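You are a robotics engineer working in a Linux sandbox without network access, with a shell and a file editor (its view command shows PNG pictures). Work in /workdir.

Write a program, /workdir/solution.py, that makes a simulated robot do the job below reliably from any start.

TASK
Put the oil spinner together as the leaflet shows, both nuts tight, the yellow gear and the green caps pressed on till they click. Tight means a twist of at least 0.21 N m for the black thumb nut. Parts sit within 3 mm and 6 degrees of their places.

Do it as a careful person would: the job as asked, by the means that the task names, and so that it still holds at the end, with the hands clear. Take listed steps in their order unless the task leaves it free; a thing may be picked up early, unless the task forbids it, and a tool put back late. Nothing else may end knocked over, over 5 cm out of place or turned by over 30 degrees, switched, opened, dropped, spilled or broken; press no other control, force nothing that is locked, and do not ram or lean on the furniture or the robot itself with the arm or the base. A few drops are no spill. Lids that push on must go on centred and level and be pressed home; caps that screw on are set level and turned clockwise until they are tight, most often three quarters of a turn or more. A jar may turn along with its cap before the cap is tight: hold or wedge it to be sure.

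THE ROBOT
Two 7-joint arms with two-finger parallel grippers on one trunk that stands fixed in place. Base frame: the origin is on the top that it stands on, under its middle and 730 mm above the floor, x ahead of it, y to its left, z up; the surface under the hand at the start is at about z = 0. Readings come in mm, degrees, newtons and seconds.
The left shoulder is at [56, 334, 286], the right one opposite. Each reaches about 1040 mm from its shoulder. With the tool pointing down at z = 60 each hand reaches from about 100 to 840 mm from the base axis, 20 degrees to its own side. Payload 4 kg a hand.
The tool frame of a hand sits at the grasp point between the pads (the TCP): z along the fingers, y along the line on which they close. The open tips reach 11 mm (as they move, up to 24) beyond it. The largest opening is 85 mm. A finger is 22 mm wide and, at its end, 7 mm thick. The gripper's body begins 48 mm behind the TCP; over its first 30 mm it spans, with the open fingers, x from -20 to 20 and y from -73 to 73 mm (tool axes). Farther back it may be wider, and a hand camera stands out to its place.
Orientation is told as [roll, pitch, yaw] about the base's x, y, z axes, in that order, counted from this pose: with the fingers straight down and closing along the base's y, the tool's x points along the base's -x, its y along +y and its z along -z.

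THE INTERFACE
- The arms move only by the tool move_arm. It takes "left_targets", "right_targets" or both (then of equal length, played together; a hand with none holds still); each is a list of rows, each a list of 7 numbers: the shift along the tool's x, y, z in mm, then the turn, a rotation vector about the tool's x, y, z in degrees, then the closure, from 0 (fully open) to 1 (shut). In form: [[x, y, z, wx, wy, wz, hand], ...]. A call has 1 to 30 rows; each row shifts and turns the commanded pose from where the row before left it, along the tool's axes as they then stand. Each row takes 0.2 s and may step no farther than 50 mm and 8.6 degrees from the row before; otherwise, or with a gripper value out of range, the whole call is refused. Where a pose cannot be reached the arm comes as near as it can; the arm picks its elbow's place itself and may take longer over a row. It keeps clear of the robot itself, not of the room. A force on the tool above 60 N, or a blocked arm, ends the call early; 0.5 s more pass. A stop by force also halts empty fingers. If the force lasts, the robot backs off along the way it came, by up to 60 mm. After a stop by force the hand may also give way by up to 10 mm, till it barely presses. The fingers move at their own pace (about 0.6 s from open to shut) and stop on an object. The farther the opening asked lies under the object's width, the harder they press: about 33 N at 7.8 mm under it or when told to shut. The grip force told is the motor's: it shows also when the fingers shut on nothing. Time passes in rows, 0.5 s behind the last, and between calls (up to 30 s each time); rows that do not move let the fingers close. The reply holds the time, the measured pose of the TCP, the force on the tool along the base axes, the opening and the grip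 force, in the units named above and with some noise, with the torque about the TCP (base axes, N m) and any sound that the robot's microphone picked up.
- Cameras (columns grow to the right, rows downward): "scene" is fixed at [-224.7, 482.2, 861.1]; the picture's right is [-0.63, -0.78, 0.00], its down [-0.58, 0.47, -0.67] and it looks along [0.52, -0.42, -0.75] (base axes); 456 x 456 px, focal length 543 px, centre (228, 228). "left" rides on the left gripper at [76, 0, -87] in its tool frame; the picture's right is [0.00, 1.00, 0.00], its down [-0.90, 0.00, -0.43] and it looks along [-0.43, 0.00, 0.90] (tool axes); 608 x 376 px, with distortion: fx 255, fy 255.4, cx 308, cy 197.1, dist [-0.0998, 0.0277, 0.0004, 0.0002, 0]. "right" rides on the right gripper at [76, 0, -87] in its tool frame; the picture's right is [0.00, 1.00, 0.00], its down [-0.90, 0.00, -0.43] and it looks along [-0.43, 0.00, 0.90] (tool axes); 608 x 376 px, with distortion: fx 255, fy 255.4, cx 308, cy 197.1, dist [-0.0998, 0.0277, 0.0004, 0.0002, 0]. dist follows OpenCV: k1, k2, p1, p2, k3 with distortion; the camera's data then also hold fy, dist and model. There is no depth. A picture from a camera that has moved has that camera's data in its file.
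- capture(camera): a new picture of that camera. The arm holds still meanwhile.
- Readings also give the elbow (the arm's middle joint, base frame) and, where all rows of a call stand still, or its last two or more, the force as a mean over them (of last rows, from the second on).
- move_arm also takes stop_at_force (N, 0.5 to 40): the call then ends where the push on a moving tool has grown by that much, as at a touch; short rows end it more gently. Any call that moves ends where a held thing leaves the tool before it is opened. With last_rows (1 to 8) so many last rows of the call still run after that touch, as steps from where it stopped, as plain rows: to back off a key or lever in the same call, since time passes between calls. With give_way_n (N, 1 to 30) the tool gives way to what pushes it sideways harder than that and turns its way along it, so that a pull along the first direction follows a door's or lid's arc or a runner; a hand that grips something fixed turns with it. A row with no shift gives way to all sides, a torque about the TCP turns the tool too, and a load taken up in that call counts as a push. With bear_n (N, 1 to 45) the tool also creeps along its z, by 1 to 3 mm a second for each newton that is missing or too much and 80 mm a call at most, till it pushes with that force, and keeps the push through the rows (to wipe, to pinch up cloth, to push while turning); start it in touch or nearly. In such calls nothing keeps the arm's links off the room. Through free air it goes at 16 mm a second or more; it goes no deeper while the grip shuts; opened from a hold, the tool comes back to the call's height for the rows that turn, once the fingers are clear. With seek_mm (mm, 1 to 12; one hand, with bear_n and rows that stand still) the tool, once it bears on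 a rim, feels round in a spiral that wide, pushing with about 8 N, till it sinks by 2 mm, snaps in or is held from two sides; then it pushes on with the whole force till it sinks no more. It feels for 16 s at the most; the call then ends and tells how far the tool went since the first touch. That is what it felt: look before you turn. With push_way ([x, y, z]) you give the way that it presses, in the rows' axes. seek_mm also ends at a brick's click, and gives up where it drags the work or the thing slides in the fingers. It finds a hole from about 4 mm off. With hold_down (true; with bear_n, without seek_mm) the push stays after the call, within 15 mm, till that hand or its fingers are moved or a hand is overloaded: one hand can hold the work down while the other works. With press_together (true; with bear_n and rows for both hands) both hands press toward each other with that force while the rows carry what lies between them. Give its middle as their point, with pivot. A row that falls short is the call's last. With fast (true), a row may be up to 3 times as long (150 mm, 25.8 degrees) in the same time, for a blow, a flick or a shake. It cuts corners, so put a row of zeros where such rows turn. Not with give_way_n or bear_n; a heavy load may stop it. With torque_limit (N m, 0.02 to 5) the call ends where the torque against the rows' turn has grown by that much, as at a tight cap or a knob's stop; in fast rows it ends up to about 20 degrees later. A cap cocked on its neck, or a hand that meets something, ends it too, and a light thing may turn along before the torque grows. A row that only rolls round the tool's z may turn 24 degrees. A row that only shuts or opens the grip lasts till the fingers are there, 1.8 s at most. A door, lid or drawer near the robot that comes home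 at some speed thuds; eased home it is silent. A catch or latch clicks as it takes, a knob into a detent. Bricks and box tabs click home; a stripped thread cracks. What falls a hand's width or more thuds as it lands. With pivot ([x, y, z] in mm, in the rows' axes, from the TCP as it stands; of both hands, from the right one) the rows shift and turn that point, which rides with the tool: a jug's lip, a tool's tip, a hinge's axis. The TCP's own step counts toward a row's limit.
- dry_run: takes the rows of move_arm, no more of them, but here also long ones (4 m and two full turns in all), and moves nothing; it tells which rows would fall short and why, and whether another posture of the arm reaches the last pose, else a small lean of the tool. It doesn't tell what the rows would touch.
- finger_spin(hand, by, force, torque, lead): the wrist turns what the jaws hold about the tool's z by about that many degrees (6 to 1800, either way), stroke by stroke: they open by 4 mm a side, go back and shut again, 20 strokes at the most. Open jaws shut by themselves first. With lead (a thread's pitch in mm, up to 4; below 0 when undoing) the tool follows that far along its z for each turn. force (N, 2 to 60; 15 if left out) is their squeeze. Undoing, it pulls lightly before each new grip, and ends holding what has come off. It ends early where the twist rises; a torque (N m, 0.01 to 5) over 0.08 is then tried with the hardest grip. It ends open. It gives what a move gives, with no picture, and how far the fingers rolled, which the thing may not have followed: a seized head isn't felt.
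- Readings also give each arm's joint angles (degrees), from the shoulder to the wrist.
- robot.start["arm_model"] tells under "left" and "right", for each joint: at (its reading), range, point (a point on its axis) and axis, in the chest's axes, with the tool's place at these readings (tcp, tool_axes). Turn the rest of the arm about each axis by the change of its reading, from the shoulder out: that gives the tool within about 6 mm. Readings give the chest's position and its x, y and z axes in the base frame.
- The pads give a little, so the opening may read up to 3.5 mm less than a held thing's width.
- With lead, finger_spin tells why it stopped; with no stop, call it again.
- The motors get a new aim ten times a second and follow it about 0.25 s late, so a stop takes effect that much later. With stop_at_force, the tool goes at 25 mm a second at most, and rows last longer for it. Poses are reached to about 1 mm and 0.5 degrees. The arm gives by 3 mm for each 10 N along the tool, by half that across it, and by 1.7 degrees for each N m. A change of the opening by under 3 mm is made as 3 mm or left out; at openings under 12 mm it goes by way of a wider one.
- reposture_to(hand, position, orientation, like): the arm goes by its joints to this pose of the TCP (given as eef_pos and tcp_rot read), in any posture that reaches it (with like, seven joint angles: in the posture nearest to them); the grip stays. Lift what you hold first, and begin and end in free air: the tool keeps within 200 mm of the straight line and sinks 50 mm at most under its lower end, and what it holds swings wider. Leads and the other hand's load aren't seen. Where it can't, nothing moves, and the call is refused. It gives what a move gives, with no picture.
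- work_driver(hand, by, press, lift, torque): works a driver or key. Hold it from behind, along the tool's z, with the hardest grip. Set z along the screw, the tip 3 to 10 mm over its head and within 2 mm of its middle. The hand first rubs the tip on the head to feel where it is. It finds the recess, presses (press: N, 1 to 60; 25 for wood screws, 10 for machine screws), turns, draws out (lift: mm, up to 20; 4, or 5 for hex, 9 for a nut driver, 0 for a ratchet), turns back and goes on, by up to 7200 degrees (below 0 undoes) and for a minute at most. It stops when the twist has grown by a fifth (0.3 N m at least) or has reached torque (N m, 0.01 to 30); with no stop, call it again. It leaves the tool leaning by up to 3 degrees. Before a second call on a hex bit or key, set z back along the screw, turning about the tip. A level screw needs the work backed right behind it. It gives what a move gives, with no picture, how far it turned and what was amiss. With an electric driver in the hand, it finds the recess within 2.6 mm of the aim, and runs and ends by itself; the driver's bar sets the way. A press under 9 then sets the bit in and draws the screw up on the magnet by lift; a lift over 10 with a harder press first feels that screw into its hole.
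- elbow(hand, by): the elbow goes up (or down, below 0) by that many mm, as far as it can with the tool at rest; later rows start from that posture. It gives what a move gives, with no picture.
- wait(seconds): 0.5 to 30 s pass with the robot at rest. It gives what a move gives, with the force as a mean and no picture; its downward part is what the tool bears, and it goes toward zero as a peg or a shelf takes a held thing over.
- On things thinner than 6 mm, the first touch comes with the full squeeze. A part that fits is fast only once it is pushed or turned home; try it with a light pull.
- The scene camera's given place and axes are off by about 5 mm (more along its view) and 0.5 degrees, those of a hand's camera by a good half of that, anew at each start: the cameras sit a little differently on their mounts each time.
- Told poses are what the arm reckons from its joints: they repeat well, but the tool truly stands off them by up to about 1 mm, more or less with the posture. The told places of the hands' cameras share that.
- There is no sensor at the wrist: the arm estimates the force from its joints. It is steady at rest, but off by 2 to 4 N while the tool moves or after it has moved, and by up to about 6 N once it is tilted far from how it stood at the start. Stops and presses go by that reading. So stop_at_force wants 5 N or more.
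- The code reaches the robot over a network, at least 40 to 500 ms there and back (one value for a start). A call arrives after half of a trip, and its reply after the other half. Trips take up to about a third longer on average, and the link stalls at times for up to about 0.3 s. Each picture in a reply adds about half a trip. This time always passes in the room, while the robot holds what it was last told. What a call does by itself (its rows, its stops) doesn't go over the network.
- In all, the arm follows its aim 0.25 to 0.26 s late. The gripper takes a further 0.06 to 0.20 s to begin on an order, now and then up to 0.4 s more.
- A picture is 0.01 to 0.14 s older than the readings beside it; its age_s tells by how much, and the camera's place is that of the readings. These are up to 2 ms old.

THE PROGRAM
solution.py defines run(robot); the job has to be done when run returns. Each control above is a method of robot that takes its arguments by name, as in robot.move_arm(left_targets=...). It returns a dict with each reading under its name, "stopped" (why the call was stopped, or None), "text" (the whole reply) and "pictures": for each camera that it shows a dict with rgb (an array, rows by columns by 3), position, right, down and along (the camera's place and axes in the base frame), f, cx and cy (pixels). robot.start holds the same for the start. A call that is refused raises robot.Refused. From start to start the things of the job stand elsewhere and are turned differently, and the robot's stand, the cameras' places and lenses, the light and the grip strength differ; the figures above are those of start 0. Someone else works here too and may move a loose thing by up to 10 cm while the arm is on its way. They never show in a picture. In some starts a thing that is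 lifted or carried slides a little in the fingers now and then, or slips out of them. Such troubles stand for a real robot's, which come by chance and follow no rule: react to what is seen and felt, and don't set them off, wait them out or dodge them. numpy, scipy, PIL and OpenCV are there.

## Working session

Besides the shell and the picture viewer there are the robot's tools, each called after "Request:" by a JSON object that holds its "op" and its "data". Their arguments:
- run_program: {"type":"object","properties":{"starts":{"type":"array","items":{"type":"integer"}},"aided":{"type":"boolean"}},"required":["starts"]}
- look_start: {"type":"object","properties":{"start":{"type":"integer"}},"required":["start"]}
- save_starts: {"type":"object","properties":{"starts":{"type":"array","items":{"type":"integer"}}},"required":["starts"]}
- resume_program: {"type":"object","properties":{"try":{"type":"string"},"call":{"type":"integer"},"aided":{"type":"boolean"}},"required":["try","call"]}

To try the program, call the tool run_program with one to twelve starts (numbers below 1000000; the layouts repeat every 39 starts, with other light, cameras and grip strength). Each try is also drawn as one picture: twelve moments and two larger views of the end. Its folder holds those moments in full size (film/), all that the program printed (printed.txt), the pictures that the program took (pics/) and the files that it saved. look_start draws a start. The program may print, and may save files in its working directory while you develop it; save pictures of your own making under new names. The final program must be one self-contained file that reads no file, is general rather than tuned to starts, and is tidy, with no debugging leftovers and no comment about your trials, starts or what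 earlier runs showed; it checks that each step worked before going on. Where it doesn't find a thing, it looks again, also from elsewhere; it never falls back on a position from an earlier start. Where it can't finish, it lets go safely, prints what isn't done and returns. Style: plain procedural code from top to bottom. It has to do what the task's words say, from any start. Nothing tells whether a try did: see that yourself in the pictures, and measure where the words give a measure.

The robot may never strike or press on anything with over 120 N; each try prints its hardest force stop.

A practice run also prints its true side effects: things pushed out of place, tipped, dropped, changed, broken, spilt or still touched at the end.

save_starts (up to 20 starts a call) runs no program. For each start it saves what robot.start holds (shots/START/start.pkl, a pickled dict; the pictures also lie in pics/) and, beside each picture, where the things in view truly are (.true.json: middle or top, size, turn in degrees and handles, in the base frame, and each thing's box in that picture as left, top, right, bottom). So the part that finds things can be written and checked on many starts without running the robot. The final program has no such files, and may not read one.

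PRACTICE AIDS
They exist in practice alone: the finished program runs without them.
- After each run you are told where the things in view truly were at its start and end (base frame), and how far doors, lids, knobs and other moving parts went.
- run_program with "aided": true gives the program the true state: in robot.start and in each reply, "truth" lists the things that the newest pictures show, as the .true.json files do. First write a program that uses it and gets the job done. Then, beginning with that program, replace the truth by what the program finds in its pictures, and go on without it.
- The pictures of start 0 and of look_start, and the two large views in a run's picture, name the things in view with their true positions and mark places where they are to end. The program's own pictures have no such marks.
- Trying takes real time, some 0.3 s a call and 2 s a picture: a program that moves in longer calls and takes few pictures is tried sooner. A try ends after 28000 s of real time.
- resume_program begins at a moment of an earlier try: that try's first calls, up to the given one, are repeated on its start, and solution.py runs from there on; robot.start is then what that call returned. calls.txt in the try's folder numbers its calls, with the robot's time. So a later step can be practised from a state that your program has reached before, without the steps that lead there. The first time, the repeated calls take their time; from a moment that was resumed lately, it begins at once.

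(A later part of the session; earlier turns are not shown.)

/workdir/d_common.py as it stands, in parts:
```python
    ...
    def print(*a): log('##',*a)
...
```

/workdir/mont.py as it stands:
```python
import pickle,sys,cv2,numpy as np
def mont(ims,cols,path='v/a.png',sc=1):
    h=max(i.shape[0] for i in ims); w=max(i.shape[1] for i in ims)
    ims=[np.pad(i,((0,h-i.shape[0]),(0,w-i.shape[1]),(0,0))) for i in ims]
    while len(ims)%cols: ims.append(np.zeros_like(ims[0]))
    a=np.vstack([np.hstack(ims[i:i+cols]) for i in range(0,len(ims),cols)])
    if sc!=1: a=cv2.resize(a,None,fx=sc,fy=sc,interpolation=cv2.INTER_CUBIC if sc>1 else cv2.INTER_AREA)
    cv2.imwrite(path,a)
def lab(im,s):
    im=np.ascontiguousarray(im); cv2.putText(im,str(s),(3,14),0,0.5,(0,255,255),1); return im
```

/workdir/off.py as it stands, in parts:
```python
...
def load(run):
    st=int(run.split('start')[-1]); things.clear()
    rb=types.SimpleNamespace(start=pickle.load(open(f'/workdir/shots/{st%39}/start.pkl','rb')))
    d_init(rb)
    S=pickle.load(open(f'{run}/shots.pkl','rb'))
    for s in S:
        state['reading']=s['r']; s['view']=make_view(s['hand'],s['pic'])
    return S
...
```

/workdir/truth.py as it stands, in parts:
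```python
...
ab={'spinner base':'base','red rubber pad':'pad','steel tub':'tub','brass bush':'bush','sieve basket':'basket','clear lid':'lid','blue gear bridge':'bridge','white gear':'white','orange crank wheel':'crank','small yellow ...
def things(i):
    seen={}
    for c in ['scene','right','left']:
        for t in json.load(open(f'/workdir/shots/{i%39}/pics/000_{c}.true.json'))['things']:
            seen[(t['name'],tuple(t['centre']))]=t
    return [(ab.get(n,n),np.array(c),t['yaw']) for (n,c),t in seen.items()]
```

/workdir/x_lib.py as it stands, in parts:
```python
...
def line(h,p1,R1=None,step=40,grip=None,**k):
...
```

```bash
cd /workdir; cat src/p5_hand.py; cat d_common.py x1.py mk.sh
```

```text
# ---------------------------------------------------------------- measuring with the hand that works

IN_HAND = np.array([1.5, 0.4, 2.5, 0.2, 2.0, 0.2])    # how far a held part may have slid and turned, in tool axes
CLEAR = 0.36                                          # the least support of a part that is really there


def lose(thing):
    thing["lost"] = True
    raise Trouble(f"the {NAMES[thing['kind']]} is not where it was")


def view_pose(hand, point, yaw):
    """The tool pose near a point, and nearest to a yaw, from which the camera sees what is under that point."""
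    yaws = yaw + np.array(ALL_TURNS)
    tools = np.array([make_pose(point - 25 * tool_axes(a)[:, 0], tool_axes(a)) for a in yaws])
    cost = rate_tools(hand, tools, 85, 0, margins(height_map())) + abs(wrap(yaws - yaw)) / 12
    return tools[cost.argmin()] if np.isfinite(cost.min()) else None


def views_from(hand, poses):
    views = []
    for pose in poses:
        if pose is not None:
            travel(hand, pose)
            set_fingers(hand, 85)
            views.append(look(hand))
    return views


def calibrate(hand):
    """Finds how the hand's camera really sits, from views round one of the long parts."""
    if state[hand]["calibrated"]:
        return
    for thing in (the("bridge"), the("base")):
        top = carry(thing["pose"], [0, 0, 38 if thing["kind"] == "bridge" else 100])
        poses = [view_pose(hand, top + height * UP, yaw) for yaw, height in ((0, 110), (120, 110), (240, 110), (60, 230))]
        if sum(pose is not None for pose in poses) >= 3:
            before, mount = thing["pose"], state[hand]["mount"]
            refine_fit(views_from(hand, poses), [thing], hand=hand, widths=(6, 6, 4, 3, 2, 1.5, 1, 1))
            if thing["support"] < CLEAR:
                thing["pose"], state[hand]["mount"] = before, mount
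                lose(the("base") if thing["step"] else thing)
            break
    state[hand]["calibrated"] = True


def place_thing(thing, pose):
    """Gives a part a new pose; what is mounted on it moves along."""
    move = pose @ np.linalg.inv(thing["pose"])
    for part in things:
        if part is thing or part["step"] and thing["kind"] in ("base", part["step"]["on"]):
            part["pose"] = move @ part["pose"]


def measure(views, thing, within):
    """Fits a standing part to new pictures."""
    before = thing["pose"]
    search_fit(views, thing, within)
    refine_fit(views, [thing])
    found, thing["pose"] = thing["pose"], before
    if thing["support"] < CLEAR:
        lose(the("base") if thing["step"] else thing)
    place_thing(thing, found)


def inspect(hand, x):
    """Measures the spinner from both of its sides, at a place along it."""
    base = the("base")
    point = carry(base["pose"], [np.clip(x, -70, 70), 0, 215])
    yaws = sorted(yaw_of(base["pose"]) + np.array([90, -90]), key=lambda yaw: abs(wrap(yaw - yaw_of(tool(hand)))))
    views = views_from(hand, [view_pose(hand, point, yaw) for yaw in yaws])
    if not views:
        raise Trouble(f"the {hand} hand cannot look at the spinner")
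    measure(views, base, 5)
    if the("bridge")["step"]:
        measure(views, the("bridge"), 2)
    state["inspected by"] = hand
    return views


def sits_home(views, thing, step):
    """Whether the pictures show a part on its seat."""
    seat, before = seat_pose(step), thing["pose"]
    thing["pose"] = level_pose(*seat[:3, 3], yaw_of(before if thing["kind"] == "crank" else seat))
    refine_fit(views, [thing], np.array([2, 2, 3, FIXED, FIXED, 5]))
    home = thing["support"] > CLEAR and apart(thing["pose"], seat) < 2.8 and abs(thing["pose"][2, 3] - seat[2, 3]) < 3.5
    thing["pose"] = level_pose(*seat[:3, 3], yaw_of(thing["pose"])) if home else before
    return home


# ---------------------------------------------------------------- taking and setting down

def holding(hand):
    """Whether the fingers press on something as wide as the held part."""
    width = GRIPS[state["held"]["kind"]][0]
    return max(width - 7.5, 1.5) < opening(hand) < width + 3.5 and state["reading"][hand + "_grasp_force"] > 6


def held_pose(hand):
    return tool(hand) @ state["held"]["in_hand"]


def check_hold(hand, view):
    """Checks that the part still sits in the fingers as it was taken; a slide is allowed for."""
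    thing = state["held"]
    thing["pose"] = held_pose(hand)
    if not holding(hand):
        raise Trouble(f"the {NAMES[thing['kind']]} has slipped from the fingers")
    refine_fit([view], [thing], IN_HAND, tool(hand)[:3, :3], widths=(4, 2.5, 1.5, 1, 1))
    if thing["support"] < CLEAR - 0.05:
        raise Trouble(f"the {NAMES[thing['kind']]} has shifted in the fingers")
    if np.linalg.norm(thing["pose"][:3, 3] - held_pose(hand)[:3, 3]) > 3:
        thing["in_hand"] = np.linalg.inv(tool(hand)) @ thing["pose"]


def lower(hand, depth, step=1.5, force=6):
    """Goes straight down by a depth, or till something pushes back with a force; tells whether it did."""
    rows = rows_through(tool(hand), [shifted(tool(hand), z=-depth)], step)
    return bool(send_rows(hand, rows, stop_at_force=force)["stopped"])


def rise(hand, height, step=10.0):
    follow(hand, [shifted(tool(hand), z=height)], step)


def take(thing, way):
    _, hand, in_hand, thing["pose"] = way
    width = GRIPS[thing["kind"]][0]
    travel(hand, shifted(thing["pose"] @ np.linalg.inv(in_hand), z=HOVER))
    set_fingers(hand, 85)
    measure([look(hand)], thing, 6)
    grasp = thing["pose"] @ np.linalg.inv(in_hand)
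    set_fingers(hand, open_width(thing["kind"]))
    settle(hand, shifted(grasp, z=HOVER))
    if lower(hand, HOVER - 3, 5.0, 12):
        lose(thing)
    settle(hand, grasp)
    set_fingers(hand, max(width - 9, 0))
    thing["in_hand"] = in_hand.copy()
    thing["in_hand"][[0, 2], 3] = (np.linalg.inv(tool(hand)) @ thing["pose"])[[0, 2], 3]
    state["held"] = thing
    if not holding(hand):
        let_go(hand)
        lose(thing)
    rise(hand, 30)
    check_hold(hand, look(hand))


def let_go(hand):
    thing = state["held"]
    thing["pose"] = held_pose(hand)
    set_fingers(hand, max(GRIPS[thing["kind"]][0], opening(hand)) + 12)
    state["held"] = None
    rise(hand, 25)


def set_down(hand, pose):
    thing = state["held"]
    travel(hand, shifted(pose @ np.linalg.inv(thing["in_hand"]), z=25))
    lower(hand, 35, 2.0)
    let_go(hand)
    thing["pose"] = level_pose(*thing["pose"][:2, 3], 0, yaw_of(thing["pose"]))


def move_aside(thing, step, room):
    """Takes a part to a free spot from where it can go straight to its seat."""
    ways = ways_to_take(thing["kind"], thing["pose"], (0, 10, -10, 20, -20, 30, -30, 40, -40), room)
    if not ways:
        raise Trouble(f"no hand can take the {NAMES[thing['kind']]}")
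    way, spot = way_to_spot(thing, step, ways)
    calibrate(way[1])
    take(thing, way)
    set_down(way[1], spot)


# ---------------------------------------------------------------- putting on

def bring_over(hand, step):
    """Carries the held part to just above its peg, and looks whether both are still as they were."""
    thing = state["held"]
    cost, pose = rate_seat(hand, step, thing["in_hand"], margins(height_map(thing)))
    if not np.isfinite(cost):
        raise Trouble(f"the {hand} hand has no room at the {NAMES[thing['kind']]}'s seat")
    over = shifted(pose, z=step["top"] - step["seat"] + 8)
    travel(hand, over @ np.linalg.inv(thing["in_hand"]))
    view = look(hand)
    check_hold(hand, view)
    base, before = the("base"), the("base")["pose"]
    refine_fit([view], [base], np.array([1, 1, FIXED, FIXED, FIXED, 0.3]))
    base["pose"] = before
    if base["support"] < CLEAR - 0.05:
        lose(base)
    settle(hand, over @ np.linalg.inv(thing["in_hand"]))


def slide_on(hand, step, home):
    """Lowers the held part over its peg to under a height; where it lands on a rim, it feels for the hole."""
    for force, seek in ((6, False), (10, True), (10, True), (10, False)):
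        lower(hand, held_pose(hand)[2, 3] - step["seat"] + 5, 1.5, force)
        if seek and held_pose(hand)[2, 3] > home:
            send_rows(hand, [[0] * 6] * 2, bear_n=10, seek_mm=4, push_way=(-UP @ tool(hand)[:3, :3]).tolist())
        if not holding(hand):
            raise Trouble(f"the {NAMES[step['kind']]} has slipped from the fingers")
        if held_pose(hand)[2, 3] < home:
            return
    raise Trouble(f"the {NAMES[step['kind']]} does not go over its peg")


def screw_on(hand, step):
    """Sets the nut on its stud and turns it down till it is tight."""
    thing = state["held"]
    slide_on(hand, step, step["top"] - 5)
    for _ in range(6):
        told = command("finger_spin", hand=hand, by=1800, force=20, torque=NUT_TWIST, lead=NUT_PITCH)["text"]
        if "stopped:" in told or held_pose(hand)[2, 3] < step["seat"] - 2.5:
            break
    tight = "rose to the torque" in told or "too hard" in told
    thing["pose"], state["held"] = held_pose(hand), None
    set_fingers(hand, 44)
    rise(hand, 25)
    return tight and thing["pose"][2, 3] < step["seat"] + 4


def press_on(hand, step):
    """Presses the part onto its peg till it clicks."""
    state["heard"] = ""
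    slide_on(hand, step, step["top"] - 4)
    lower(hand, 16, 1.0, 33)
    let_go(hand)
    return "snap" in state["heard"] or "click" in state["heard"]


def do_step(step):
    thing = next(thing for thing in things if thing["kind"] == step["kind"] and not thing["step"])
    for _ in range(3):
        room, seat_room = margins(height_map(thing)), margins(height_map(thing, STEPS.index(step)))
        way = way_to_seat(step, thing["pose"], room, seat_room)
        if np.isfinite(way[0]) and (step["kind"] != "bridge" or abs(way[2][0, 3]) < 40):
            break
        move_aside(thing, step, room)
    else:
        raise Trouble(f"no hand can bring the {NAMES[step['kind']]} to its seat")
    hand = way[1]
    calibrate(hand)
    if state["inspected by"] != hand:
        inspect(hand, step["x"])
    take(thing, way)
    bring_over(hand, step)
    if step["kind"] == "nut":
        done = screw_on(hand, step)
    elif step["kind"] in ("yellow", "cap"):
        done = press_on(hand, step)
    else:
        slide_on(hand, step, step["seat"] + 3)
        let_go(hand)
        done = True
    if not sits_home(inspect(hand, step["x"]), thing, step):
        lose(thing)
    if not done:
        raise Trouble(f"the {NAMES[step['kind']]} is not fast")
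    thing["step"] = step


def clear_base():
    """Moves away the parts that the tub and lid would overhang."""
    for step in STEPS[2:]:
        for thing in things:
            if thing["kind"] == step["kind"] and apart(thing["pose"], seat_pose(STEPS[0])) < 200:
                later = margins(height_map(thing, STEPS.index(step)))
                now = margins(height_map(thing))
                costs = [[*(way[0] for way in ways_to_take(thing["kind"], thing["pose"], (0, 15, -15), room)), 99][0]
                         for room in (now, later)]
                if costs[1] > costs[0] + 4.5:
                    move_aside(thing, step, now)


def recover(step):
    """Brings the hand that worked back into free air, with its part set down on the table."""
    state["inspected by"] = None
    for hand in HANDS:
        thing = state["held"]
        if state[hand]["parked"]:
            continue
        if thing and holding(hand):
            thing["pose"] = held_pose(hand)
            set_down(hand, way_to_spot(thing, step, [(0, hand, thing["in_hand"], None)])[1])
        elif thing:
            let_go(hand)
            thing.update(pose=level_pose(*thing["pose"][:2, 3], 0, yaw_of(thing["pose"])), lost=True)
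        elif tool(hand)[2, 3] < 200:
            rise(hand, 50)


# ---- dev only
import pickle, time, builtins
AB={'spinner base':'base','red rubber pad':'pad','steel tub':'tub','brass bush':'bush','sieve basket':'basket','clear lid':'lid','blue gear bridge':'bridge','white gear':'white','orange crank wheel':'crank','small yellow gear':'yellow','black thumb nut':'nut','green axle cap':'cap','leaflet':'leaf'}
SHOTS=[]; DEV=dict(log=None,n=0)
def d_init(robot):
    state.update(robot=robot, reading=robot.start, held=None, clutter=np.zeros(MAP_SIZE,np.float32), table=np.zeros(MAP_SIZE,bool), whim=0.0, heard='', dice=np.random.default_rng(0))
    state['inspected by']=None; read_arms()
def d_truth(tr):
    for t in tr:
        k=AB.get(t['name'])
        if k in SHAPES:
            p=level_pose(t['centre'][0],t['centre'][1],t['foot_top_z'][0],t['yaw'])
            if not any(x['kind']==k and (COUNT[k]==1 or apart(x['pose'],p)<5) for x in things): things.append(dict(kind=k,pose=p,step=None,lost=False))
        elif k=='leaf':
            state['leaf']=t['centre']
            X,Y=np.meshgrid(MAP_LOW[0]+CELL*np.arange(MAP_SIZE[0]),MAP_LOW[1]+CELL*np.arange(MAP_SIZE[1]),indexing='ij')
            h=np.clip((X-t['centre'][0]+110)*1.75,0,270)*(abs(Y-t['centre'][1])<220)
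            state['clutter']=np.maximum(state['clutter'],h).astype(np.float32)
            state['table']=(X>90)&(X<520)&(abs(Y-t['centre'][1])<420)&(h==0)
def log(*a):
    if DEV['log']: builtins.print(*a,file=DEV['log'],flush=True)
def d_hook():
    global command, look, print, sits_home, check_hold, inspect
    DEV['log']=open('log.txt','w'); _command=command; _look=look
    def print(*a): log('##',*a)
    def command(name,**k):
        import sys
        r=_command(name,**k); DEV['n']+=1; DEV['last']=r
        h=k.get('hand') or ('left' if 'left_targets' in k else 'right')
        f=sys._getframe(1); st=[]
        while f and len(st)<4: st.append(f.f_code.co_name); f=f.f_back
        st=[s for s in st if s not in('send_rows','look','_look')]
        if name!='capture':
            extra=[l for l in r['text'].split('\n') if not l.startswith(('t:','left_','right_','chest')) and 'joints allow' not in l]
            if (extra and st[0]!='raise_elbow') or st[0] not in('follow','raise_elbow','reposture') and not(st[0]=='set_fingers' and r[h+'_grasp_force']<3 and not state['held']):
                log(DEV['n'],'t%.0f'%r['t'],'/'.join(st[:2]),h[0],r[h+'_eef_pos'],'F',r[h+'_force'],'op',r[h+'_opening'],r[h+'_grasp_force'],('z=%.1f'%held_pose(h)[2,3] if state['held'] else ''),[e.replace('the force on the tool changed by as much as was asked; the commanded pose now lies on the row\'s line, as far along as the tool got','FORCE')[:200] for e in extra] or '')
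        return r
    def look(cam):
        import sys
        v=_look(cam); r=DEV['last']; tag=sys._getframe(1).f_code.co_name
        SHOTS.append(dict(tag=tag,n=DEV['n'],hand=cam,pic=r['pictures'][cam],r={k:x for k,x in state['reading'].items() if k not in('pictures','text','arm_model','truth')},truth=r.get('truth'),things=pickle.loads(pickle.dumps(things)),held=state['held'] and state['held']['kind'],mounts={h:state[h]['mount'].copy() for h in HANDS}))
        if state['held'] and r.get('truth'):
            k=state['held']['kind']; p=held_pose(cam)
            c=[t for t in r['truth'] if AB.get(t['name'])==k]
            if c:
                t=min(c,key=lambda t:np.hypot(*(t['centre'][:2]-p[:2,3])))
                log('     true-believed',k,((np.array([*t['centre'][:2],t['foot_top_z'][0]])-p[:3,3])@tool(cam)[:3,:3]).round(1),'tilt',t['tilt'])
        return v
def d_dump(): pickle.dump(SHOTS,open('shots.pkl','wb'))

def d_hook2():
    global sits_home, check_hold, inspect, refine_fit
    _sh,_ch,_in,_rf=sits_home,check_hold,inspect,refine_fit
    def refine_fit(views,group,*a,**k):
        _rf(views,group,*a,**k); DEV['fit']=[(t['pose'].copy(),t['support']) for t in group]
    def sits_home(views,thing,step):
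        ok=_sh(views,thing,step); p,s=DEV['fit'][0]
        log('   HOME',thing['kind'],ok,round(s,2),(p[:3,3]-seat_pose(step)[:3,3]).round(1),[(t['foot_top_z'][0],t['tilt']) for t in (SHOTS[-1]['truth'] or []) if AB.get(t['name'])==thing['kind']]); return ok
    def check_hold(hand,view):
        p0=held_pose(hand); DEV['fit']=[(p0,0)]
        try: _ch(hand,view)
        finally:
            p,s=DEV['fit'][0]; R=tool(hand)[:3,:3]
            log('     seen-believed',((p[:3,3]-p0[:3,3])@R).round(1),(Rotation.from_matrix(p[:3,:3]@p0[:3,:3].T).as_rotvec(degrees=True)@R).round(1),round(s,2))
    def inspect(hand,x):
        v=_in(hand,x); log('   INSPECT',hand,[(t['pose'][:2,3].round(1).tolist(),round(yaw_of(t['pose']),2),round(t['support'],2)) for t in things if t['kind']=='base' or t['kind']=='bridge' and t['step']]); return v
def find_lost():
    for t in things:
        if t['lost']:
            h=[h for h in HANDS if not state[h]['parked']][0]
            views_from(h,[view_pose(h,t['pose'][:3,3]*[1,1,0]+300*UP,yaw_of(tool(h)))])
            c=[x for x in SHOTS[-1]['truth'] if AB.get(x['name'])==t['kind'] and not any(o is not t and o['kind']==t['kind'] and np.hypot(*(x['centre'][:2]-o['pose'][:2,3]))<6 for o in things)][0]
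            log('REFOUND',t['kind'],t['pose'][:2,3].round(),c['centre'],c['foot_top_z'],'tilt',c['tilt']); place_thing(t,level_pose(*c['centre'][:2],c['foot_top_z'][0],c['yaw'])); t['lost']=False
            if c['tilt']>20 and t['kind'] not in('pad','bush','white'): raise RuntimeError('tumbled')
def run(robot):
    d_init(robot); d_truth(robot.start['truth']); d_hook(); d_hook2()
    try:
        for h in HANDS: park(h)
        look('scene'); d_truth(SHOTS[-1]['truth'])
        for step in STEPS:
            for attempt in range(5):
                try:
                    state['whim']=attempt
                    if attempt: recover(step)
                    find_lost()
                    if step is STEPS[0]: clear_base()
                    log('== STEP',step['kind']); do_step(step); break
                except Trouble as e:
                    log('TROUBLE',e)
            else: break
        for h in HANDS: park(h)
    except Exception as e:
        import traceback; log('CRASH',traceback.format_exc()[-700:])
    finally:
        d_dump()
#!/bin/sh
cd /workdir && cat src/p*.py d_common.py $1 > solution.py && python3 -m py_compile solution.py
```

```bash
cd /workdir; cat off.py det.py sim.py truth.py; cat x2.py; ls runs shots v | head -150
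```

```text
# offline harness
import glob,pickle,sys,types
import numpy as np, cv2
from mont import mont, lab
np.set_printoptions(suppress=True,precision=2,linewidth=170)
import os
for f in sorted(glob.glob('/workdir/src/p*.py'))+['/workdir/d_common.py']: exec(compile(open(f).read(),f,'exec'))
import truth as TR
def load(run):
    st=int(run.split('start')[-1]); things.clear()
    rb=types.SimpleNamespace(start=pickle.load(open(f'/workdir/shots/{st%39}/start.pkl','rb')))
    d_init(rb)
    S=pickle.load(open(f'{run}/shots.pkl','rb'))
    for s in S:
        state['reading']=s['r']; s['view']=make_view(s['hand'],s['pic'])
    return S
def truth_things(S):
    things.clear()
    for s in S:
        if s.get('truth'): d_truth(s['truth'])
    for t in things: t['true']=t['pose'].copy()
def overlay(view,group,c=None,w=70,sc=3):
    if c is None: c=project(view,carry(group[0]['pose'],[0,0,8.]))
    M=np.array([[sc,0,(w-c[0])*sc],[0,sc,(w-c[1])*sc]],float)
    im=cv2.warpAffine(view['rgb'][...,::-1].astype(np.uint8),M,(2*w*sc,2*w*sc),flags=cv2.INTER_CUBIC)
    for t in group:
        s=scan_edges(view,t,3)
        if s:
            for p in s['pixels']: cv2.circle(im,tuple(np.round((M@[*p,1])*16).astype(int)),14,(0,255,0) if t['kind']!='cap' else (255,0,255),-1,cv2.LINE_AA,4)
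    return im

def restore(s):
    things[:]=pickle.loads(pickle.dumps(s['things'])); state['reading']=s['r']
    for h in HANDS: state[h]['mount']=s['mounts'][h]
    state['held']=None
    if s['held']:
        state['held']=t=min((t for t in things if t['kind']==s['held'] and 'in_hand' in t and not t['step']),key=lambda t:0 if COUNT[t['kind']]==1 else -t['pose'][2,3]); t['pose']=held_pose(s['hand'])
def true_of(s,kind): return [(t['centre'],t['foot_top_z'],t['yaw'],t['tilt']) for t in s['truth'] if AB.get(t['name'])==kind]
exec(open('off.py').read())
import time
def detect(V,tr):
    things.clear(); out=[]
    for kind in FACES:
        for n in range(COUNT[kind]):
            C=candidates(V,kind,0,open_cells(0)); R=[]
            for m,p in C:
                s,p=confirm(V,kind,p); e=min((apart(p,t['pose']),wrap(yaw_of(p)-yaw_of(t['pose']))) for t in tr if t['kind']==kind); R.append((m*min(max(s-0.25,0)/0.35,1),m,s,e,p))
            R.sort(key=lambda r:-r[0])
            good=[r for r in R if r[3][0]<9]; bad=[r for r in R if r[3][0]>=9]
            out.append('%s %s%s'%(kind,'%.2f(%.2f,%.2f) e%.1f%s'%(*good[0][:3],good[0][3][0],'/%.0f'%good[0][3][1] if kind in TURNED else '') if good else 'MISSED',' x%.2f(%.2f,%.2f)'%bad[0][:3] if bad else ''))
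            if R: things.append(dict(kind=kind,pose=R[0][4],step=None,lost=False))
    return out
if __name__=='__main__':
  ims=[]
  for run in sys.argv[1:]:
    S=load('runs/'+run); truth_things(S); tr=list(things); V=[s['view'] for s in S if s['tag']=='survey']
    t0=time.time(); print(run,' | '.join(detect(V,tr)),'%.1fs'%(time.time()-t0)); map_clutter(V); print(time.time()-t0)
    H=height_map(); im=cv2.applyColorMap(np.clip(H*0.9,0,255).astype(np.uint8),cv2.COLORMAP_JET); im[H==0]=255; ims.append(im[::-1,::-1][100:,:])
  mont(ims,2,sc=0.6)
# kinematic dry run of the planner over all layouts
exec(open('off.py').read())
import json,time
class Fake:
    class Refused(Exception): pass
def fake_command(name,**k):
    r=state['reading']; r.update(stopped=None,text='')
    h=k.get('hand') or ('left' if 'left_targets' in k else 'right'); P=tool(h)
    if name=='move_arm':
        for row in k[h+'_targets']:
            P=P@nudge(np.array(row[:6])); w=85*(1-row[6])
        r[h+'_opening']=max(w,GRIPS[FK['k']][0]) if w<GRIPS[FK['k']][0] else w; r[h+'_grasp_force']=25
    elif name=='reposture_to': P=make_pose(k['position'],turn('xyz',k['orientation'])@TOOL_DOWN)
    r[h+'_eef_pos']=P[:3,3]; r[h+'_tcp_rot']=Rotation.from_matrix(P[:3,:3]@TOOL_DOWN).as_euler('xyz',degrees=True)
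    j,e,w=postures(h,P[None]); r[h+'_elbow']=e[0]; r[h+'_joint angles']=j[0]
    return r
FK={'k':'pad'}
command=fake_command; look=lambda c:None; measure=lambda *a:None; check_hold=lambda *a:None
def refine_fit(views,group,*a,**k):
    for t in group: t['support']=0.7
_take=take
def take(thing,way):
    FK['k']=thing['kind']; tilt=np.degrees(np.arccos(-way[2][2,2])); OUT.append('%s:%s%.0f%s'%(thing['kind'],way[1][0],way[0],'/t%d'%round(tilt) if tilt>1 else '')); _take(thing,way)
_sd=set_down
def set_down(h,p): OUT[-1]+='>(%d,%d)'%tuple(p[:2,3]); _sd(h,p)
def lower(hand,depth,step=1.5,force=6):
    follow(hand,[shifted(tool(hand),z=-(depth-(10 if step==2.0 else 5 if step==1.5 else 0)))]); return False
print=lambda *a:None
def setup(i):
    things.clear(); rb=Fake(); rb.start=pickle.load(open(f'shots/{i}/start.pkl','rb')); d_init(rb); state['reading']=dict(rb.start)
    for c in ['scene','right','left']: d_truth(json.load(open(f'shots/{i}/pics/000_{c}.true.json'))['things'])
if __name__=='__main__':
  for i in map(int,sys.argv[1:]):
    setup(i); OUT=[]; t0=time.time()
    try:
        for h in HANDS: park(h)
        clear_base(); OUT.append('|')
        for step in STEPS:
            if not any(t['kind']==step['kind'] and not t['step'] for t in things): OUT.append('NO-'+step['kind']); continue
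            do_step(step)
        for h in HANDS: park(h)
    except Trouble as e: OUT.append('FAIL '+str(e))
    builtins.print(i,'%.0fs'%(time.time()-t0),' '.join(OUT),flush=True)
import json, numpy as np
ab={'spinner base':'base','red rubber pad':'pad','steel tub':'tub','brass bush':'bush','sieve basket':'basket','clear lid':'lid','blue gear bridge':'bridge','white gear':'white','orange crank wheel':'crank','small yellow gear':'yellow','black thumb nut':'nut','green axle cap':'cap','leaflet':'leaf'}
def things(i):
    seen={}
    for c in ['scene','right','left']:
        for t in json.load(open(f'/workdir/shots/{i%39}/pics/000_{c}.true.json'))['things']:
            seen[(t['name'],tuple(t['centre']))]=t
    return [(ab.get(n,n),np.array(c),t['yaw']) for (n,c),t in seen.items()]
def run(robot):
    DEV['log']=open('log.txt','w'); h='right'
    def show(tag,r): log(tag,r['t'],r['right_eef_pos'],r['right_tcp_rot'],'F',r['right_force'],'T',r['right_torque'],r['right_opening'],r['right_grasp_force'],[l for l in r['text'].split('\n') if not l.startswith(('t:','left','right','chest'))],[ (t['yaw'],t['foot_top_z'][0]) for t in (robot.capture(camera=h).get('truth') or []) if 'nut' in t['name'] and t['centre'][2]>100 or 'base' in t['name']] if tag[0]!='_' else '')
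    for tq in (0.1,0.1,0.15,0.21,0.3,0.38,0.45,0.45,0.55,0.7,1.0):
        r=robot.finger_spin(hand=h,by=720,force=20,torque=tq,lead=1.5); show('spin %.2f'%tq,r)
runs:
003_start0
004_start0
005_start0
006_start3
007_start3
008_start0
008_start12
009_start17
009_start6
010_start0
011_start0
012_start0
013_start0
014_start0
015_start0
016_start0
017_start0
017_start1
017_start2
017_start4
018_start0
018_start1
018_start2
018_start4

shots:
0
1
10
11
12
13
14
15
16
17
18
19
2
20
21
22
23
24
25
26
27
28
29
3
30
31
32
33
34
35
36
37
38
4
5
6
7
8
9

v:
a.png
b.png
l.txt
s1.txt
s2.txt
```

View /workdir/start0/pics/000_scene.png

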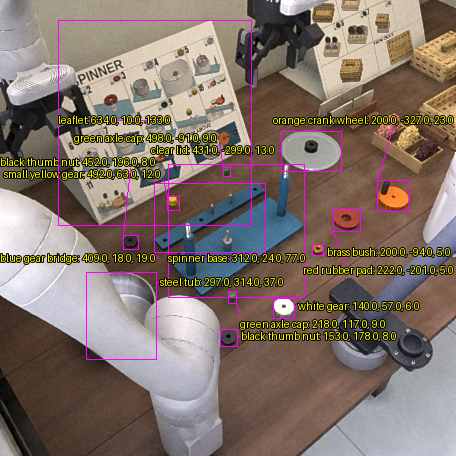

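```bash
cd /workdir; cat > dist.py <<'E'
import truth as TR, numpy as np, pickle, cv2
im=np.full((800,1500,3),255,np.uint8)
col=dict(base=(255,0,0),bridge=(255,128,0),tub=(0,0,0),basket=(128,128,128),lid=(200,200,0),pad=(0,0,255),leaf=(255,0,255))
def px(x,y): return (int(900-y*1),int(700-x))
for i in range(39):
    T=TR.things(i); st=pickle.load(open(f'shots/{i}/start.pkl','rb'))
    leaf=[c for k,c,y in T if k=='leaf'][0]; base=[(c,y) for k,c,y in T if k=='base']
    P=np.array([c for k,c,y in T if k!='leaf'])
    print(i,len(T),'leaf',leaf[:2].round(),'base',base[0][0][:2].round(),round(base[0][1]),'x',P[:,0].min().round(),P[:,0].max().round(),'y-leaf',(P[:,1]-leaf[1]).min().round(),(P[:,1]-leaf[1]).max().round(), 'sh',np.round(np.array(st['arm_model']['left']['point'][0])+st['chest position']),np.round(np.array(st['arm_model']['right']['point'][0])+st['chest position']), set(k for k,_,_ in T)-set(TR.ab.values()))
    for k,c,y in T: cv2.circle(im,px(*c[:2]),6 if k in col else 3,col.get(k,(0,160,0)),-1)
for y in (334,-334,0): cv2.circle(im,px(56 if y else 0,y),50,(0,0,0),2)
for x in range(0,800,100): cv2.line(im,px(x,900),px(x,-600),(220,220,220),1)
for y in range(-600,900,100): cv2.line(im,px(-100,y),px(700,y),(220,220,220),1)
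cv2.imwrite('v/a.png',im)
E
python3 dist.py
```

```text
0 15 leaf [634.  10.] base [312.  24.] -89 x 140.0 498.0 y-leaf -337.0 335.0 sh [ 60. 330. 157.] [  60. -330.  157.] set()
1 16 leaf [634. 210.] base [286. 187.] -86 x 167.0 554.0 y-leaf -490.0 306.0 sh [ 60. 330. 158.] [  60. -330.  158.] {'pink fried cracker'}
2 16 leaf [634. 110.] base [301.  66.] -89 x 109.0 480.0 y-leaf -490.0 303.0 sh [ 60. 330. 157.] [  60. -330.  157.] {'pink fried cracker'}
3 15 leaf [634. 210.] base [309. 195.] -89 x 109.0 499.0 y-leaf -375.0 312.0 sh [ 60. 330. 158.] [  60. -330.  158.] set()
4 15 leaf [634. 110.] base [302. 134.] -88 x 186.0 491.0 y-leaf -371.0 368.0 sh [ 60. 330. 158.] [  60. -330.  158.] set()
5 16 leaf [609. 369.] base [298. 309.] -84 x 21.0 490.0 y-leaf -549.0 228.0 sh [ 60. 330. 158.] [  60. -330.  158.] {'short brown divider'}
6 15 leaf [634. -90.] base [216. -23.] 176 x 130.0 490.0 y-leaf -347.0 400.0 sh [ 60. 330. 158.] [  60. -330.  158.] set()
7 15 leaf [630. 209.] base [189. 177.] -169 x 123.0 489.0 y-leaf -353.0 403.0 sh [ 60. 330. 157.] [  60. -330.  157.] set()
8 16 leaf [634. 110.] base [263. 102.] 65 x 68.0 529.0 y-leaf -490.0 319.0 sh [ 60. 330. 158.] [  60. -330.  158.] {'short brown divider'}Traceback (most recent call last):
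  File "/workdir/dist.py", line 7, in <module>
    leaf=[c for k,c,y in T if k=='leaf'][0]; base=[(c,y) for k,c,y in T if k=='base']
         ~~~~~~~~~~~~~~~~~~~~~~~~~~~~~~~^^^
IndexError: list index out of range
```

View /workdir/v/a.png

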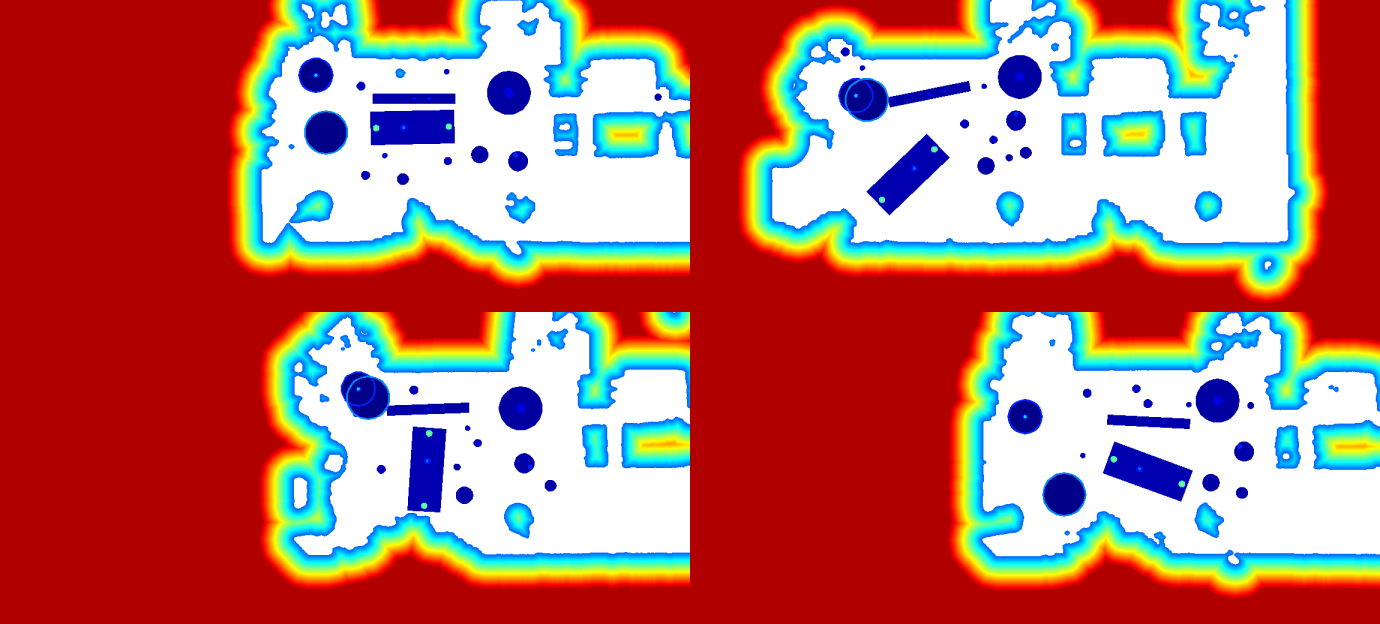

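```bash
cd /workdir; cat > dist.py <<'E'
import truth as TR, numpy as np, pickle, cv2
im=np.full((800,1500,3),255,np.uint8)
col=dict(base=(255,0,0),bridge=(255,128,0),tub=(0,0,0),basket=(128,128,128),lid=(200,200,0),pad=(0,0,255),leaf=(255,0,255))
def px(x,y): return (int(900-y*1),int(700-x))
for i in range(39):
    T=[t for t in TR.things(i) if t[0] in TR.ab.values()]
    leaf=([c for k,c,y in T if k=='leaf']+[np.zeros(3)])[0]; base=[(c,y) for k,c,y in T if k=='base']
    P=np.array([c for k,c,y in T if k!='leaf'])
    print(i,len(T),'leaf',leaf[:2].round(),'base',base[0][0][:2].round(),round(base[0][1]),'x',P[:,0].min().round(),P[:,0].max().round(),'y',P[:,1].min().round(),P[:,1].max().round(),'y-leaf',(P[:,1]-leaf[1]).min().round(),(P[:,1]-leaf[1]).max().round())
    for k,c,y in T: cv2.circle(im,px(*c[:2]),6 if k in col else 3,col.get(k,(0,160,0)),-1)
for y in (334,-334,0): cv2.circle(im,px(56 if y else 0,y),50,(0,0,0),2)
for x in range(0,800,100): cv2.line(im,px(x,900),px(x,-600),(220,220,220),1)
for y in range(-600,900,100): cv2.line(im,px(-100,y),px(700,y),(220,220,220),1)
cv2.imwrite('v/a.png',im)
E
python3 dist.py; cat x_lib.py | head -60
```

```text
0 15 leaf [634.  10.] base [312.  24.] -89 x 140.0 498.0 y -327.0 345.0 y-leaf -337.0 335.0
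1 15 leaf [634. 210.] base [286. 187.] -86 x 167.0 554.0 y -146.0 516.0 y-leaf -356.0 306.0
2 15 leaf [634. 110.] base [301.  66.] -89 x 109.0 480.0 y -256.0 413.0 y-leaf -366.0 303.0
3 15 leaf [634. 210.] base [309. 195.] -89 x 109.0 499.0 y -165.0 522.0 y-leaf -375.0 312.0
4 15 leaf [634. 110.] base [302. 134.] -88 x 186.0 491.0 y -261.0 478.0 y-leaf -371.0 368.0
5 15 leaf [609. 369.] base [298. 309.] -84 x 21.0 490.0 y -88.0 597.0 y-leaf -457.0 228.0
6 15 leaf [634. -90.] base [216. -23.] 176 x 130.0 490.0 y -437.0 310.0 y-leaf -347.0 400.0
7 15 leaf [630. 209.] base [189. 177.] -169 x 123.0 489.0 y -144.0 612.0 y-leaf -353.0 403.0
8 15 leaf [634. 110.] base [263. 102.] 65 x 68.0 529.0 y -223.0 429.0 y-leaf -333.0 319.0
9 14 leaf [0. 0.] base [284. 586.] -84 x 81.0 498.0 y 291.0 971.0 y-leaf 291.0 971.0
10 15 leaf [614. 138.] base [278. 140.] -92 x 117.0 532.0 y -194.0 441.0 y-leaf -332.0 303.0
11 15 leaf [634. 310.] base [295. 326.] -95 x 85.0 484.0 y -50.0 670.0 y-leaf -360.0 360.0
12 14 leaf [0. 0.] base [159. 666.] 134 x 159.0 563.0 y 278.0 998.0 y-leaf 278.0 998.0
13 15 leaf [582. 124.] base [206.  98.] -92 x 65.0 435.0 y -286.0 477.0 y-leaf -410.0 353.0
14 15 leaf [584. 160.] base [251. 134.] -94 x 105.0 454.0 y -229.0 489.0 y-leaf -389.0 329.0
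15 15 leaf [600. 103.] base [294.  91.] -90 x 154.0 491.0 y -271.0 470.0 y-leaf -374.0 367.0
16 15 leaf [634. 110.] base [306.  87.] -86 x 91.0 606.0 y -179.0 401.0 y-leaf -289.0 291.0
17 15 leaf [634. -90.] base [ 207. -127.] -111 x 132.0 484.0 y -470.0 285.0 y-leaf -380.0 375.0
18 15 leaf [634.  10.] base [295.  11.] -90 x 64.0 580.0 y -320.0 383.0 y-leaf -330.0 373.0
19 15 leaf [634.  10.] base [295.  11.] -90 x 150.0 503.0 y -388.0 339.0 y-leaf -398.0 329.0
20 14 leaf [0. 0.] base [305.  31.] -87 x 89.0 493.0 y -391.0 345.0 y-leaf -391.0 345.0
21 15 leaf [584. 210.] base [258. 253.] -92 x 67.0 435.0 y -155.0 518.0 y-leaf -365.0 308.0
22 14 leaf [0. 0.] base [302. 209.] -92 x 96.0 502.0 y -134.0 504.0 y-leaf -134.0 504.0
23 15 leaf [584. 210.] base [245. 211.] -90 x 70.0 476.0 y -141.0 543.0 y-leaf -351.0 333.0
24 15 leaf [610. 206.] base [290. 209.] -95 x 108.0 523.0 y -131.0 539.0 y-leaf -337.0 333.0
25 15 leaf [634.  10.] base [174.  39.] 76 x 174.0 475.0 y -407.0 364.0 y-leaf -417.0 354.0
26 14 leaf [634. 210.] base [309. 199.] -87 x 129.0 509.0 y -163.0 563.0 y-leaf -373.0 353.0
27 14 leaf [616. 145.] base [300. 108.] -89 x 91.0 489.0 y -212.0 435.0 y-leaf -357.0 290.0
28 15 leaf [534. -90.] base [206. -99.] -94 x -29.0 391.0 y -437.0 178.0 y-leaf -347.0 268.0
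29 15 leaf [617. 119.] base [176.  90.] -97 x 133.0 538.0 y -200.0 484.0 y-leaf -319.0 365.0
30 15 leaf [626.  91.] base [306.  47.] -93 x 132.0 502.0 y -245.0 402.0 y-leaf -336.0 311.0
31 15 leaf [634. 110.] base [291. 162.] -86 x 68.0 529.0 y -183.0 459.0 y-leaf -293.0 349.0
32 15 leaf [634. 510.] base [145. 620.] -18 x 145.0 489.0 y 119.0 868.0 y-leaf -391.0 358.0
33 15 leaf [634.  10.] base [296.  -4.] -93 x 46.0 506.0 y -385.0 380.0 y-leaf -395.0 370.0
34 15 leaf [634.  10.] base [304. -14.] 86 x 76.0 502.0 y -299.0 347.0 y-leaf -309.0 337.0
35 15 leaf [630.  32.] base [226.  16.] 2 x 58.0 451.0 y -355.0 351.0 y-leaf -387.0 319.0
36 15 leaf [634. 110.] base [305. 101.] -91 x 160.0 525.0 y -292.0 488.0 y-leaf -402.0 378.0
37 15 leaf [634. -90.] base [ 315. -103.] -90 x 163.0 535.0 y -443.0 207.0 y-leaf -353.0 297.0
38 15 leaf [634.  10.] base [263.  -5.] -83 x 79.0 484.0 y -390.0 382.0 y-leaf -400.0 372.0
import numpy as np, pickle
from scipy.spatial.transform import Rotation as Rot
R0=np.diag([-1.,1,-1])
def Rof(rpy): return Rot.from_euler('xyz',rpy,degrees=True).as_matrix()@R0
def rpy(R): return [float(a) for a in Rot.from_matrix(R@R0.T).as_euler('xyz',degrees=True)]
S={}
def init(robot):
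    S['robot']=robot; S['r']=robot.start; S['grip']={'left':0.,'right':0.}; S['shots']=[]
def keep(r):
    if 'left_eef_pos' in r: S['r']=r
    return r
def pose(h): return np.array(S['r'][h+'_eef_pos']), Rof(S['r'][h+'_tcp_rot'])
def brief(h,tag=''):
    r=S['r']; print(tag,h,'t',r['t'],'p',r[h+'_eef_pos'],'rot',r[h+'_tcp_rot'],'F',r[h+'_force'],'T',r[h+'_torque'],'op',r[h+'_opening'],r[h+'_grasp_force'],'stop',r['stopped'])
def jump(h,p,ori,**k):
    try: keep(S['robot'].reposture_to(hand=h,position=[float(a) for a in p],orientation=[float(a) for a in ori],**k)); return True
    except S['robot'].Refused as e: print('refused',p,ori,e); return False
def line(h,p1,R1=None,step=40,grip=None,**k):
    p0,Ra=pose(h); R1=Ra if R1 is None else R1
    if grip is not None: S['grip'][h]=grip
    p1=np.array(p1,float); w=Rot.from_matrix(Ra.T@R1).as_rotvec(degrees=True)
    n=int(max(1,np.ceil(np.linalg.norm(p1-p0)/step),np.ceil(np.linalg.norm(w)/8)))
    rows=[]; R=Ra; dR=Rot.from_rotvec(w/n,degrees=True).as_matrix()
    for i in range(n):
        rows.append([*map(float,R.T@(p1-p0)/n),*map(float,w/n),S['grip'][h]]); R=R@dR
    for i in range(0,n,30):
        r=keep(S['robot'].move_arm(**{h+'_targets':rows[i:i+30]},**k))
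        if r['stopped']: break
    return r
def hand(h,g,n=4):
    S['grip'][h]=g
    return keep(S['robot'].move_arm(**{h+'_targets':[[0,0,0,0,0,0,g]]*n}))
def snap(h,tag=''):
    r=S['robot'].capture(camera=h); pic=r['pictures'][h]
    S['shots'].append(dict(tag=tag,hand=h,pic=pic,r={k:v for k,v in S['r'].items() if k not in('pictures','text','arm_model')},truth=r.get('truth')))
    return pic
def dump(): pickle.dump(S['shots'],open('shots.pkl','wb'))
```

View /workdir/v/a.png

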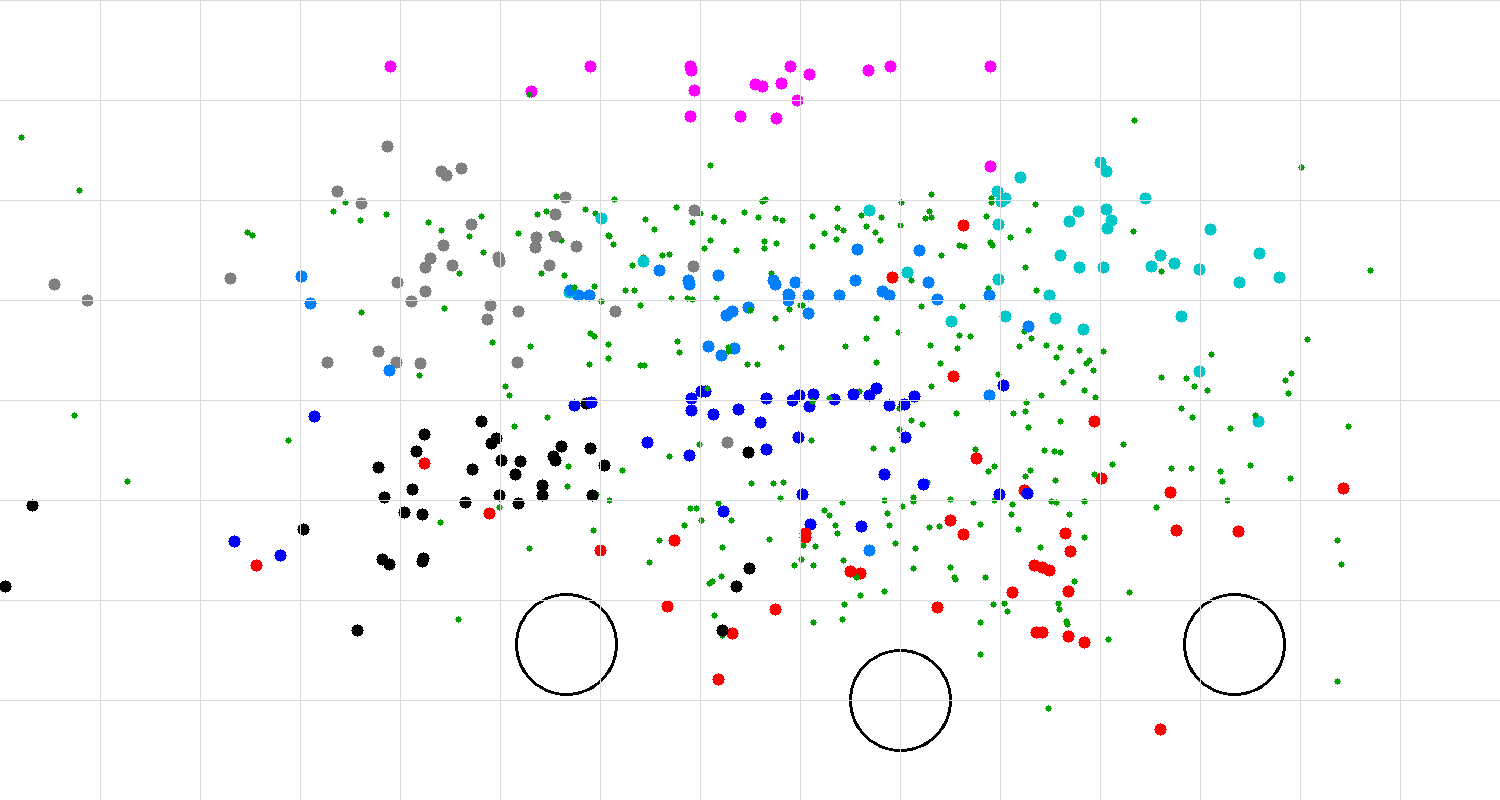

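```bash
cd /workdir; tail -25 runs/018_start1/log.txt | cut -c1-260; tail -12 runs/018_start1/calls.txt | cut -c1-200; ls runs/018_start1; du -sh runs; df -h /workdir | tail -1
```

```text
375 t824 lower/slide_on l [295.6, 65.7, 181.1] F [0.3, 0.0, 1.2] op 29.9 27.1 z=153.3 ['stopped in row 5 (left hand): FORCE']
376 t829 slide_on/screw_on l [293.6, 67.6, 168.9] F [0.8, 0.0, -0.2] op 29.9 26.4 z=141.1 ['the left tool went since the first touch: [-2.1, 1.9, -11.8]', 'stopped in row 2 (left hand): it sank and bears again, or is held from two sides; the commanded pose is 
377 t895 screw_on/do_step l [294.5, 66.7, 165.8] F [-0.5, -0.9, 1.3] op 44.6 0.1 z=138.0 ['fingers rolled: 960.0', 'strokes: 6']
378 t955 screw_on/do_step l [294.9, 66.7, 163.7] F [0.1, -0.2, 0.1] op 44.6 0.1 z=135.9 ['fingers rolled: 720.0', 'strokes: 5']
379 t1011 screw_on/do_step l [294.7, 66.6, 161.5] F [-0.8, -0.4, 0.5] op 44.6 0.2 z=133.7 ['fingers rolled: 515.0', 'strokes: 5', 'stopped: the twist at the wrist rose to the torque asked for']
TROUBLE the left hand has no way to [316. 119. 215.]
== STEP nut
TROUBLE the left hand has no way to [316. 119. 215.]
== STEP nut
TROUBLE the left hand has no way to [316. 119. 215.]
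== STEP nut
TROUBLE the left hand has no way to [316. 119. 215.]
== STEP nut
TROUBLE the left hand has no way to [316. 113. 215.]
CRASH Traceback (most recent call last):
  File "solution.py", line 1240, in run
    for h in HANDS: park(h)
                    ~~~~^^^
  File "solution.py", line 471, in park
    travel(hand, ready_pose(hand, np.clip((yaw_of(here) - swing) % 360, 30, 330)))
    ~~~~~~^^^^^^^^^^^^^^^^^^^^^^^^^^^^^^^^^^^^^^^^^^^^^^^^^^^^^^^^^^^^^^^^^^^^^^^^
  File "solution.py", line 510, in travel
    raise Trouble(f"the {hand} hand has no way to {np.round(goal[:3, 3])}")
<run_path>.Trouble: the left hand has no way to [370. 281. 320.]

371 817.4 s move_arm
372 818.3 s move_arm
373 819.3 s move_arm
374 821.9 s move_arm
375 823.6 s move_arm
376 829.0 s move_arm
377 895.4 s finger_spin
378 955.2 s finger_spin
379 1011.1 s finger_spin
380 1012.0 s move_arm
381 1013.3 s move_arm
382 1015.4 s move_arm
calls.txt
film
film.png
log.txt
pics
printed.txt
shots.pkl
solution.py
829M	runs
/dev/vda        252G  2.3G   79G   3% /
```

```bash
cd /workdir; cat > x3.py <<'E'
def run(robot):
    print({k:v for k,v in robot.start.items() if k.startswith('left')})
E
./mk.sh x3.py; cat runs/018_start1/printed.txt | tail
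```

```text
(no output)
```

Request:
{"op": "resume_program", "data": {"try": "018_start1", "call": 382, "aided": true}}

```text
start 1: the program ran to its end; ended at 1016 s after 0 calls; force stops 0; side effects: none; picture: runs/019_start1/film.png
truly, at the start (base frame, mm): spinner base middle [286.0, 187.0, 77.0], turned -86.0 degrees; red rubber pad middle [324.0, -53.0, 5.0], turned -48.0 degrees; steel tub middle [203.0, 516.0, 37.0], turned -113.0 degrees; brass bush middle [355.0, -146.0, 5.0], turned 141.0 degrees; sieve basket middle [554.0, 513.0, 50.0], turned 103.0 degrees; clear lid middle [509.0, -97.0, 13.0], turned 172.0 degrees; blue gear bridge middle [405.0, 322.0, 19.0], turned -86.0 degrees; white gear middle [167.0, 63.0, 6.0], turned 115.0 degrees; orange crank wheel middle [218.0, -27.0, 23.0], turned -76.0 degrees; small yellow gear middle [460.0, 20.0, 12.0], turned -84.0 degrees; black thumb nut middle [467.0, 382.0, 8.0], turned 82.0 degrees; black thumb nut middle [487.0, 200.0, 8.0], turned -128.0 degrees; green axle cap middle [487.0, 305.0, 9.0], turned 143.0 degrees; green axle cap middle [427.0, 129.0, 9.0], turned 117.0 degrees; leaflet middle [634.0, 210.0, 133.0], turned -90.0 degrees; pink fried cracker middle [346.0, -280.0, 38.0], turned -90.0 degrees
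truly, at the end (base frame, mm): spinner base middle [286.0, 187.0, 77.0], turned -86.0 degrees; steel tub middle [283.0, 217.0, 61.0], turned -163.0 degrees; sieve basket middle [284.0, 216.0, 100.0], turned 18.0 degrees; clear lid middle [284.0, 216.0, 105.0], turned -176.0 degrees; blue gear bridge middle [286.0, 186.0, 141.0], turned -86.0 degrees; white gear middle [167.0, 63.0, 6.0], turned 115.0 degrees; orange crank wheel middle [218.0, -27.0, 23.0], turned -76.0 degrees; small yellow gear middle [460.0, 20.0, 12.0], turned -84.0 degrees; black thumb nut middle [277.0, 308.0, 142.0], turned 22.0 degrees; black thumb nut middle [294.0, 66.0, 142.0], turned -20.0 degrees; green axle cap middle [487.0, 305.0, 9.0], turned 143.0 degrees; green axle cap middle [427.0, 129.0, 9.0], turned 117.0 degrees; leaflet middle [634.0, 210.0, 133.0], turned -90.0 degrees
{'left_eef_pos': [294.6, 67.0, 236.8], 'left_tcp_rot': [-0.8, 0.5, -41.9], 'left_force': [-0.6, 1.4, 0.3], 'left_torque': [-0.2, 0.11, -0.01], 'left_opening': 44.6, 'left_grasp_force': 0.1, 'left_joint angles': [-6.7, 32.7, -81.0, 106.5, 33.2, 71.1, 137.3], 'left_elbow': [279.0, 366.8, 642.9], "left joints allow a turn about the tool's z of": [80.0, -350.0]}
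```

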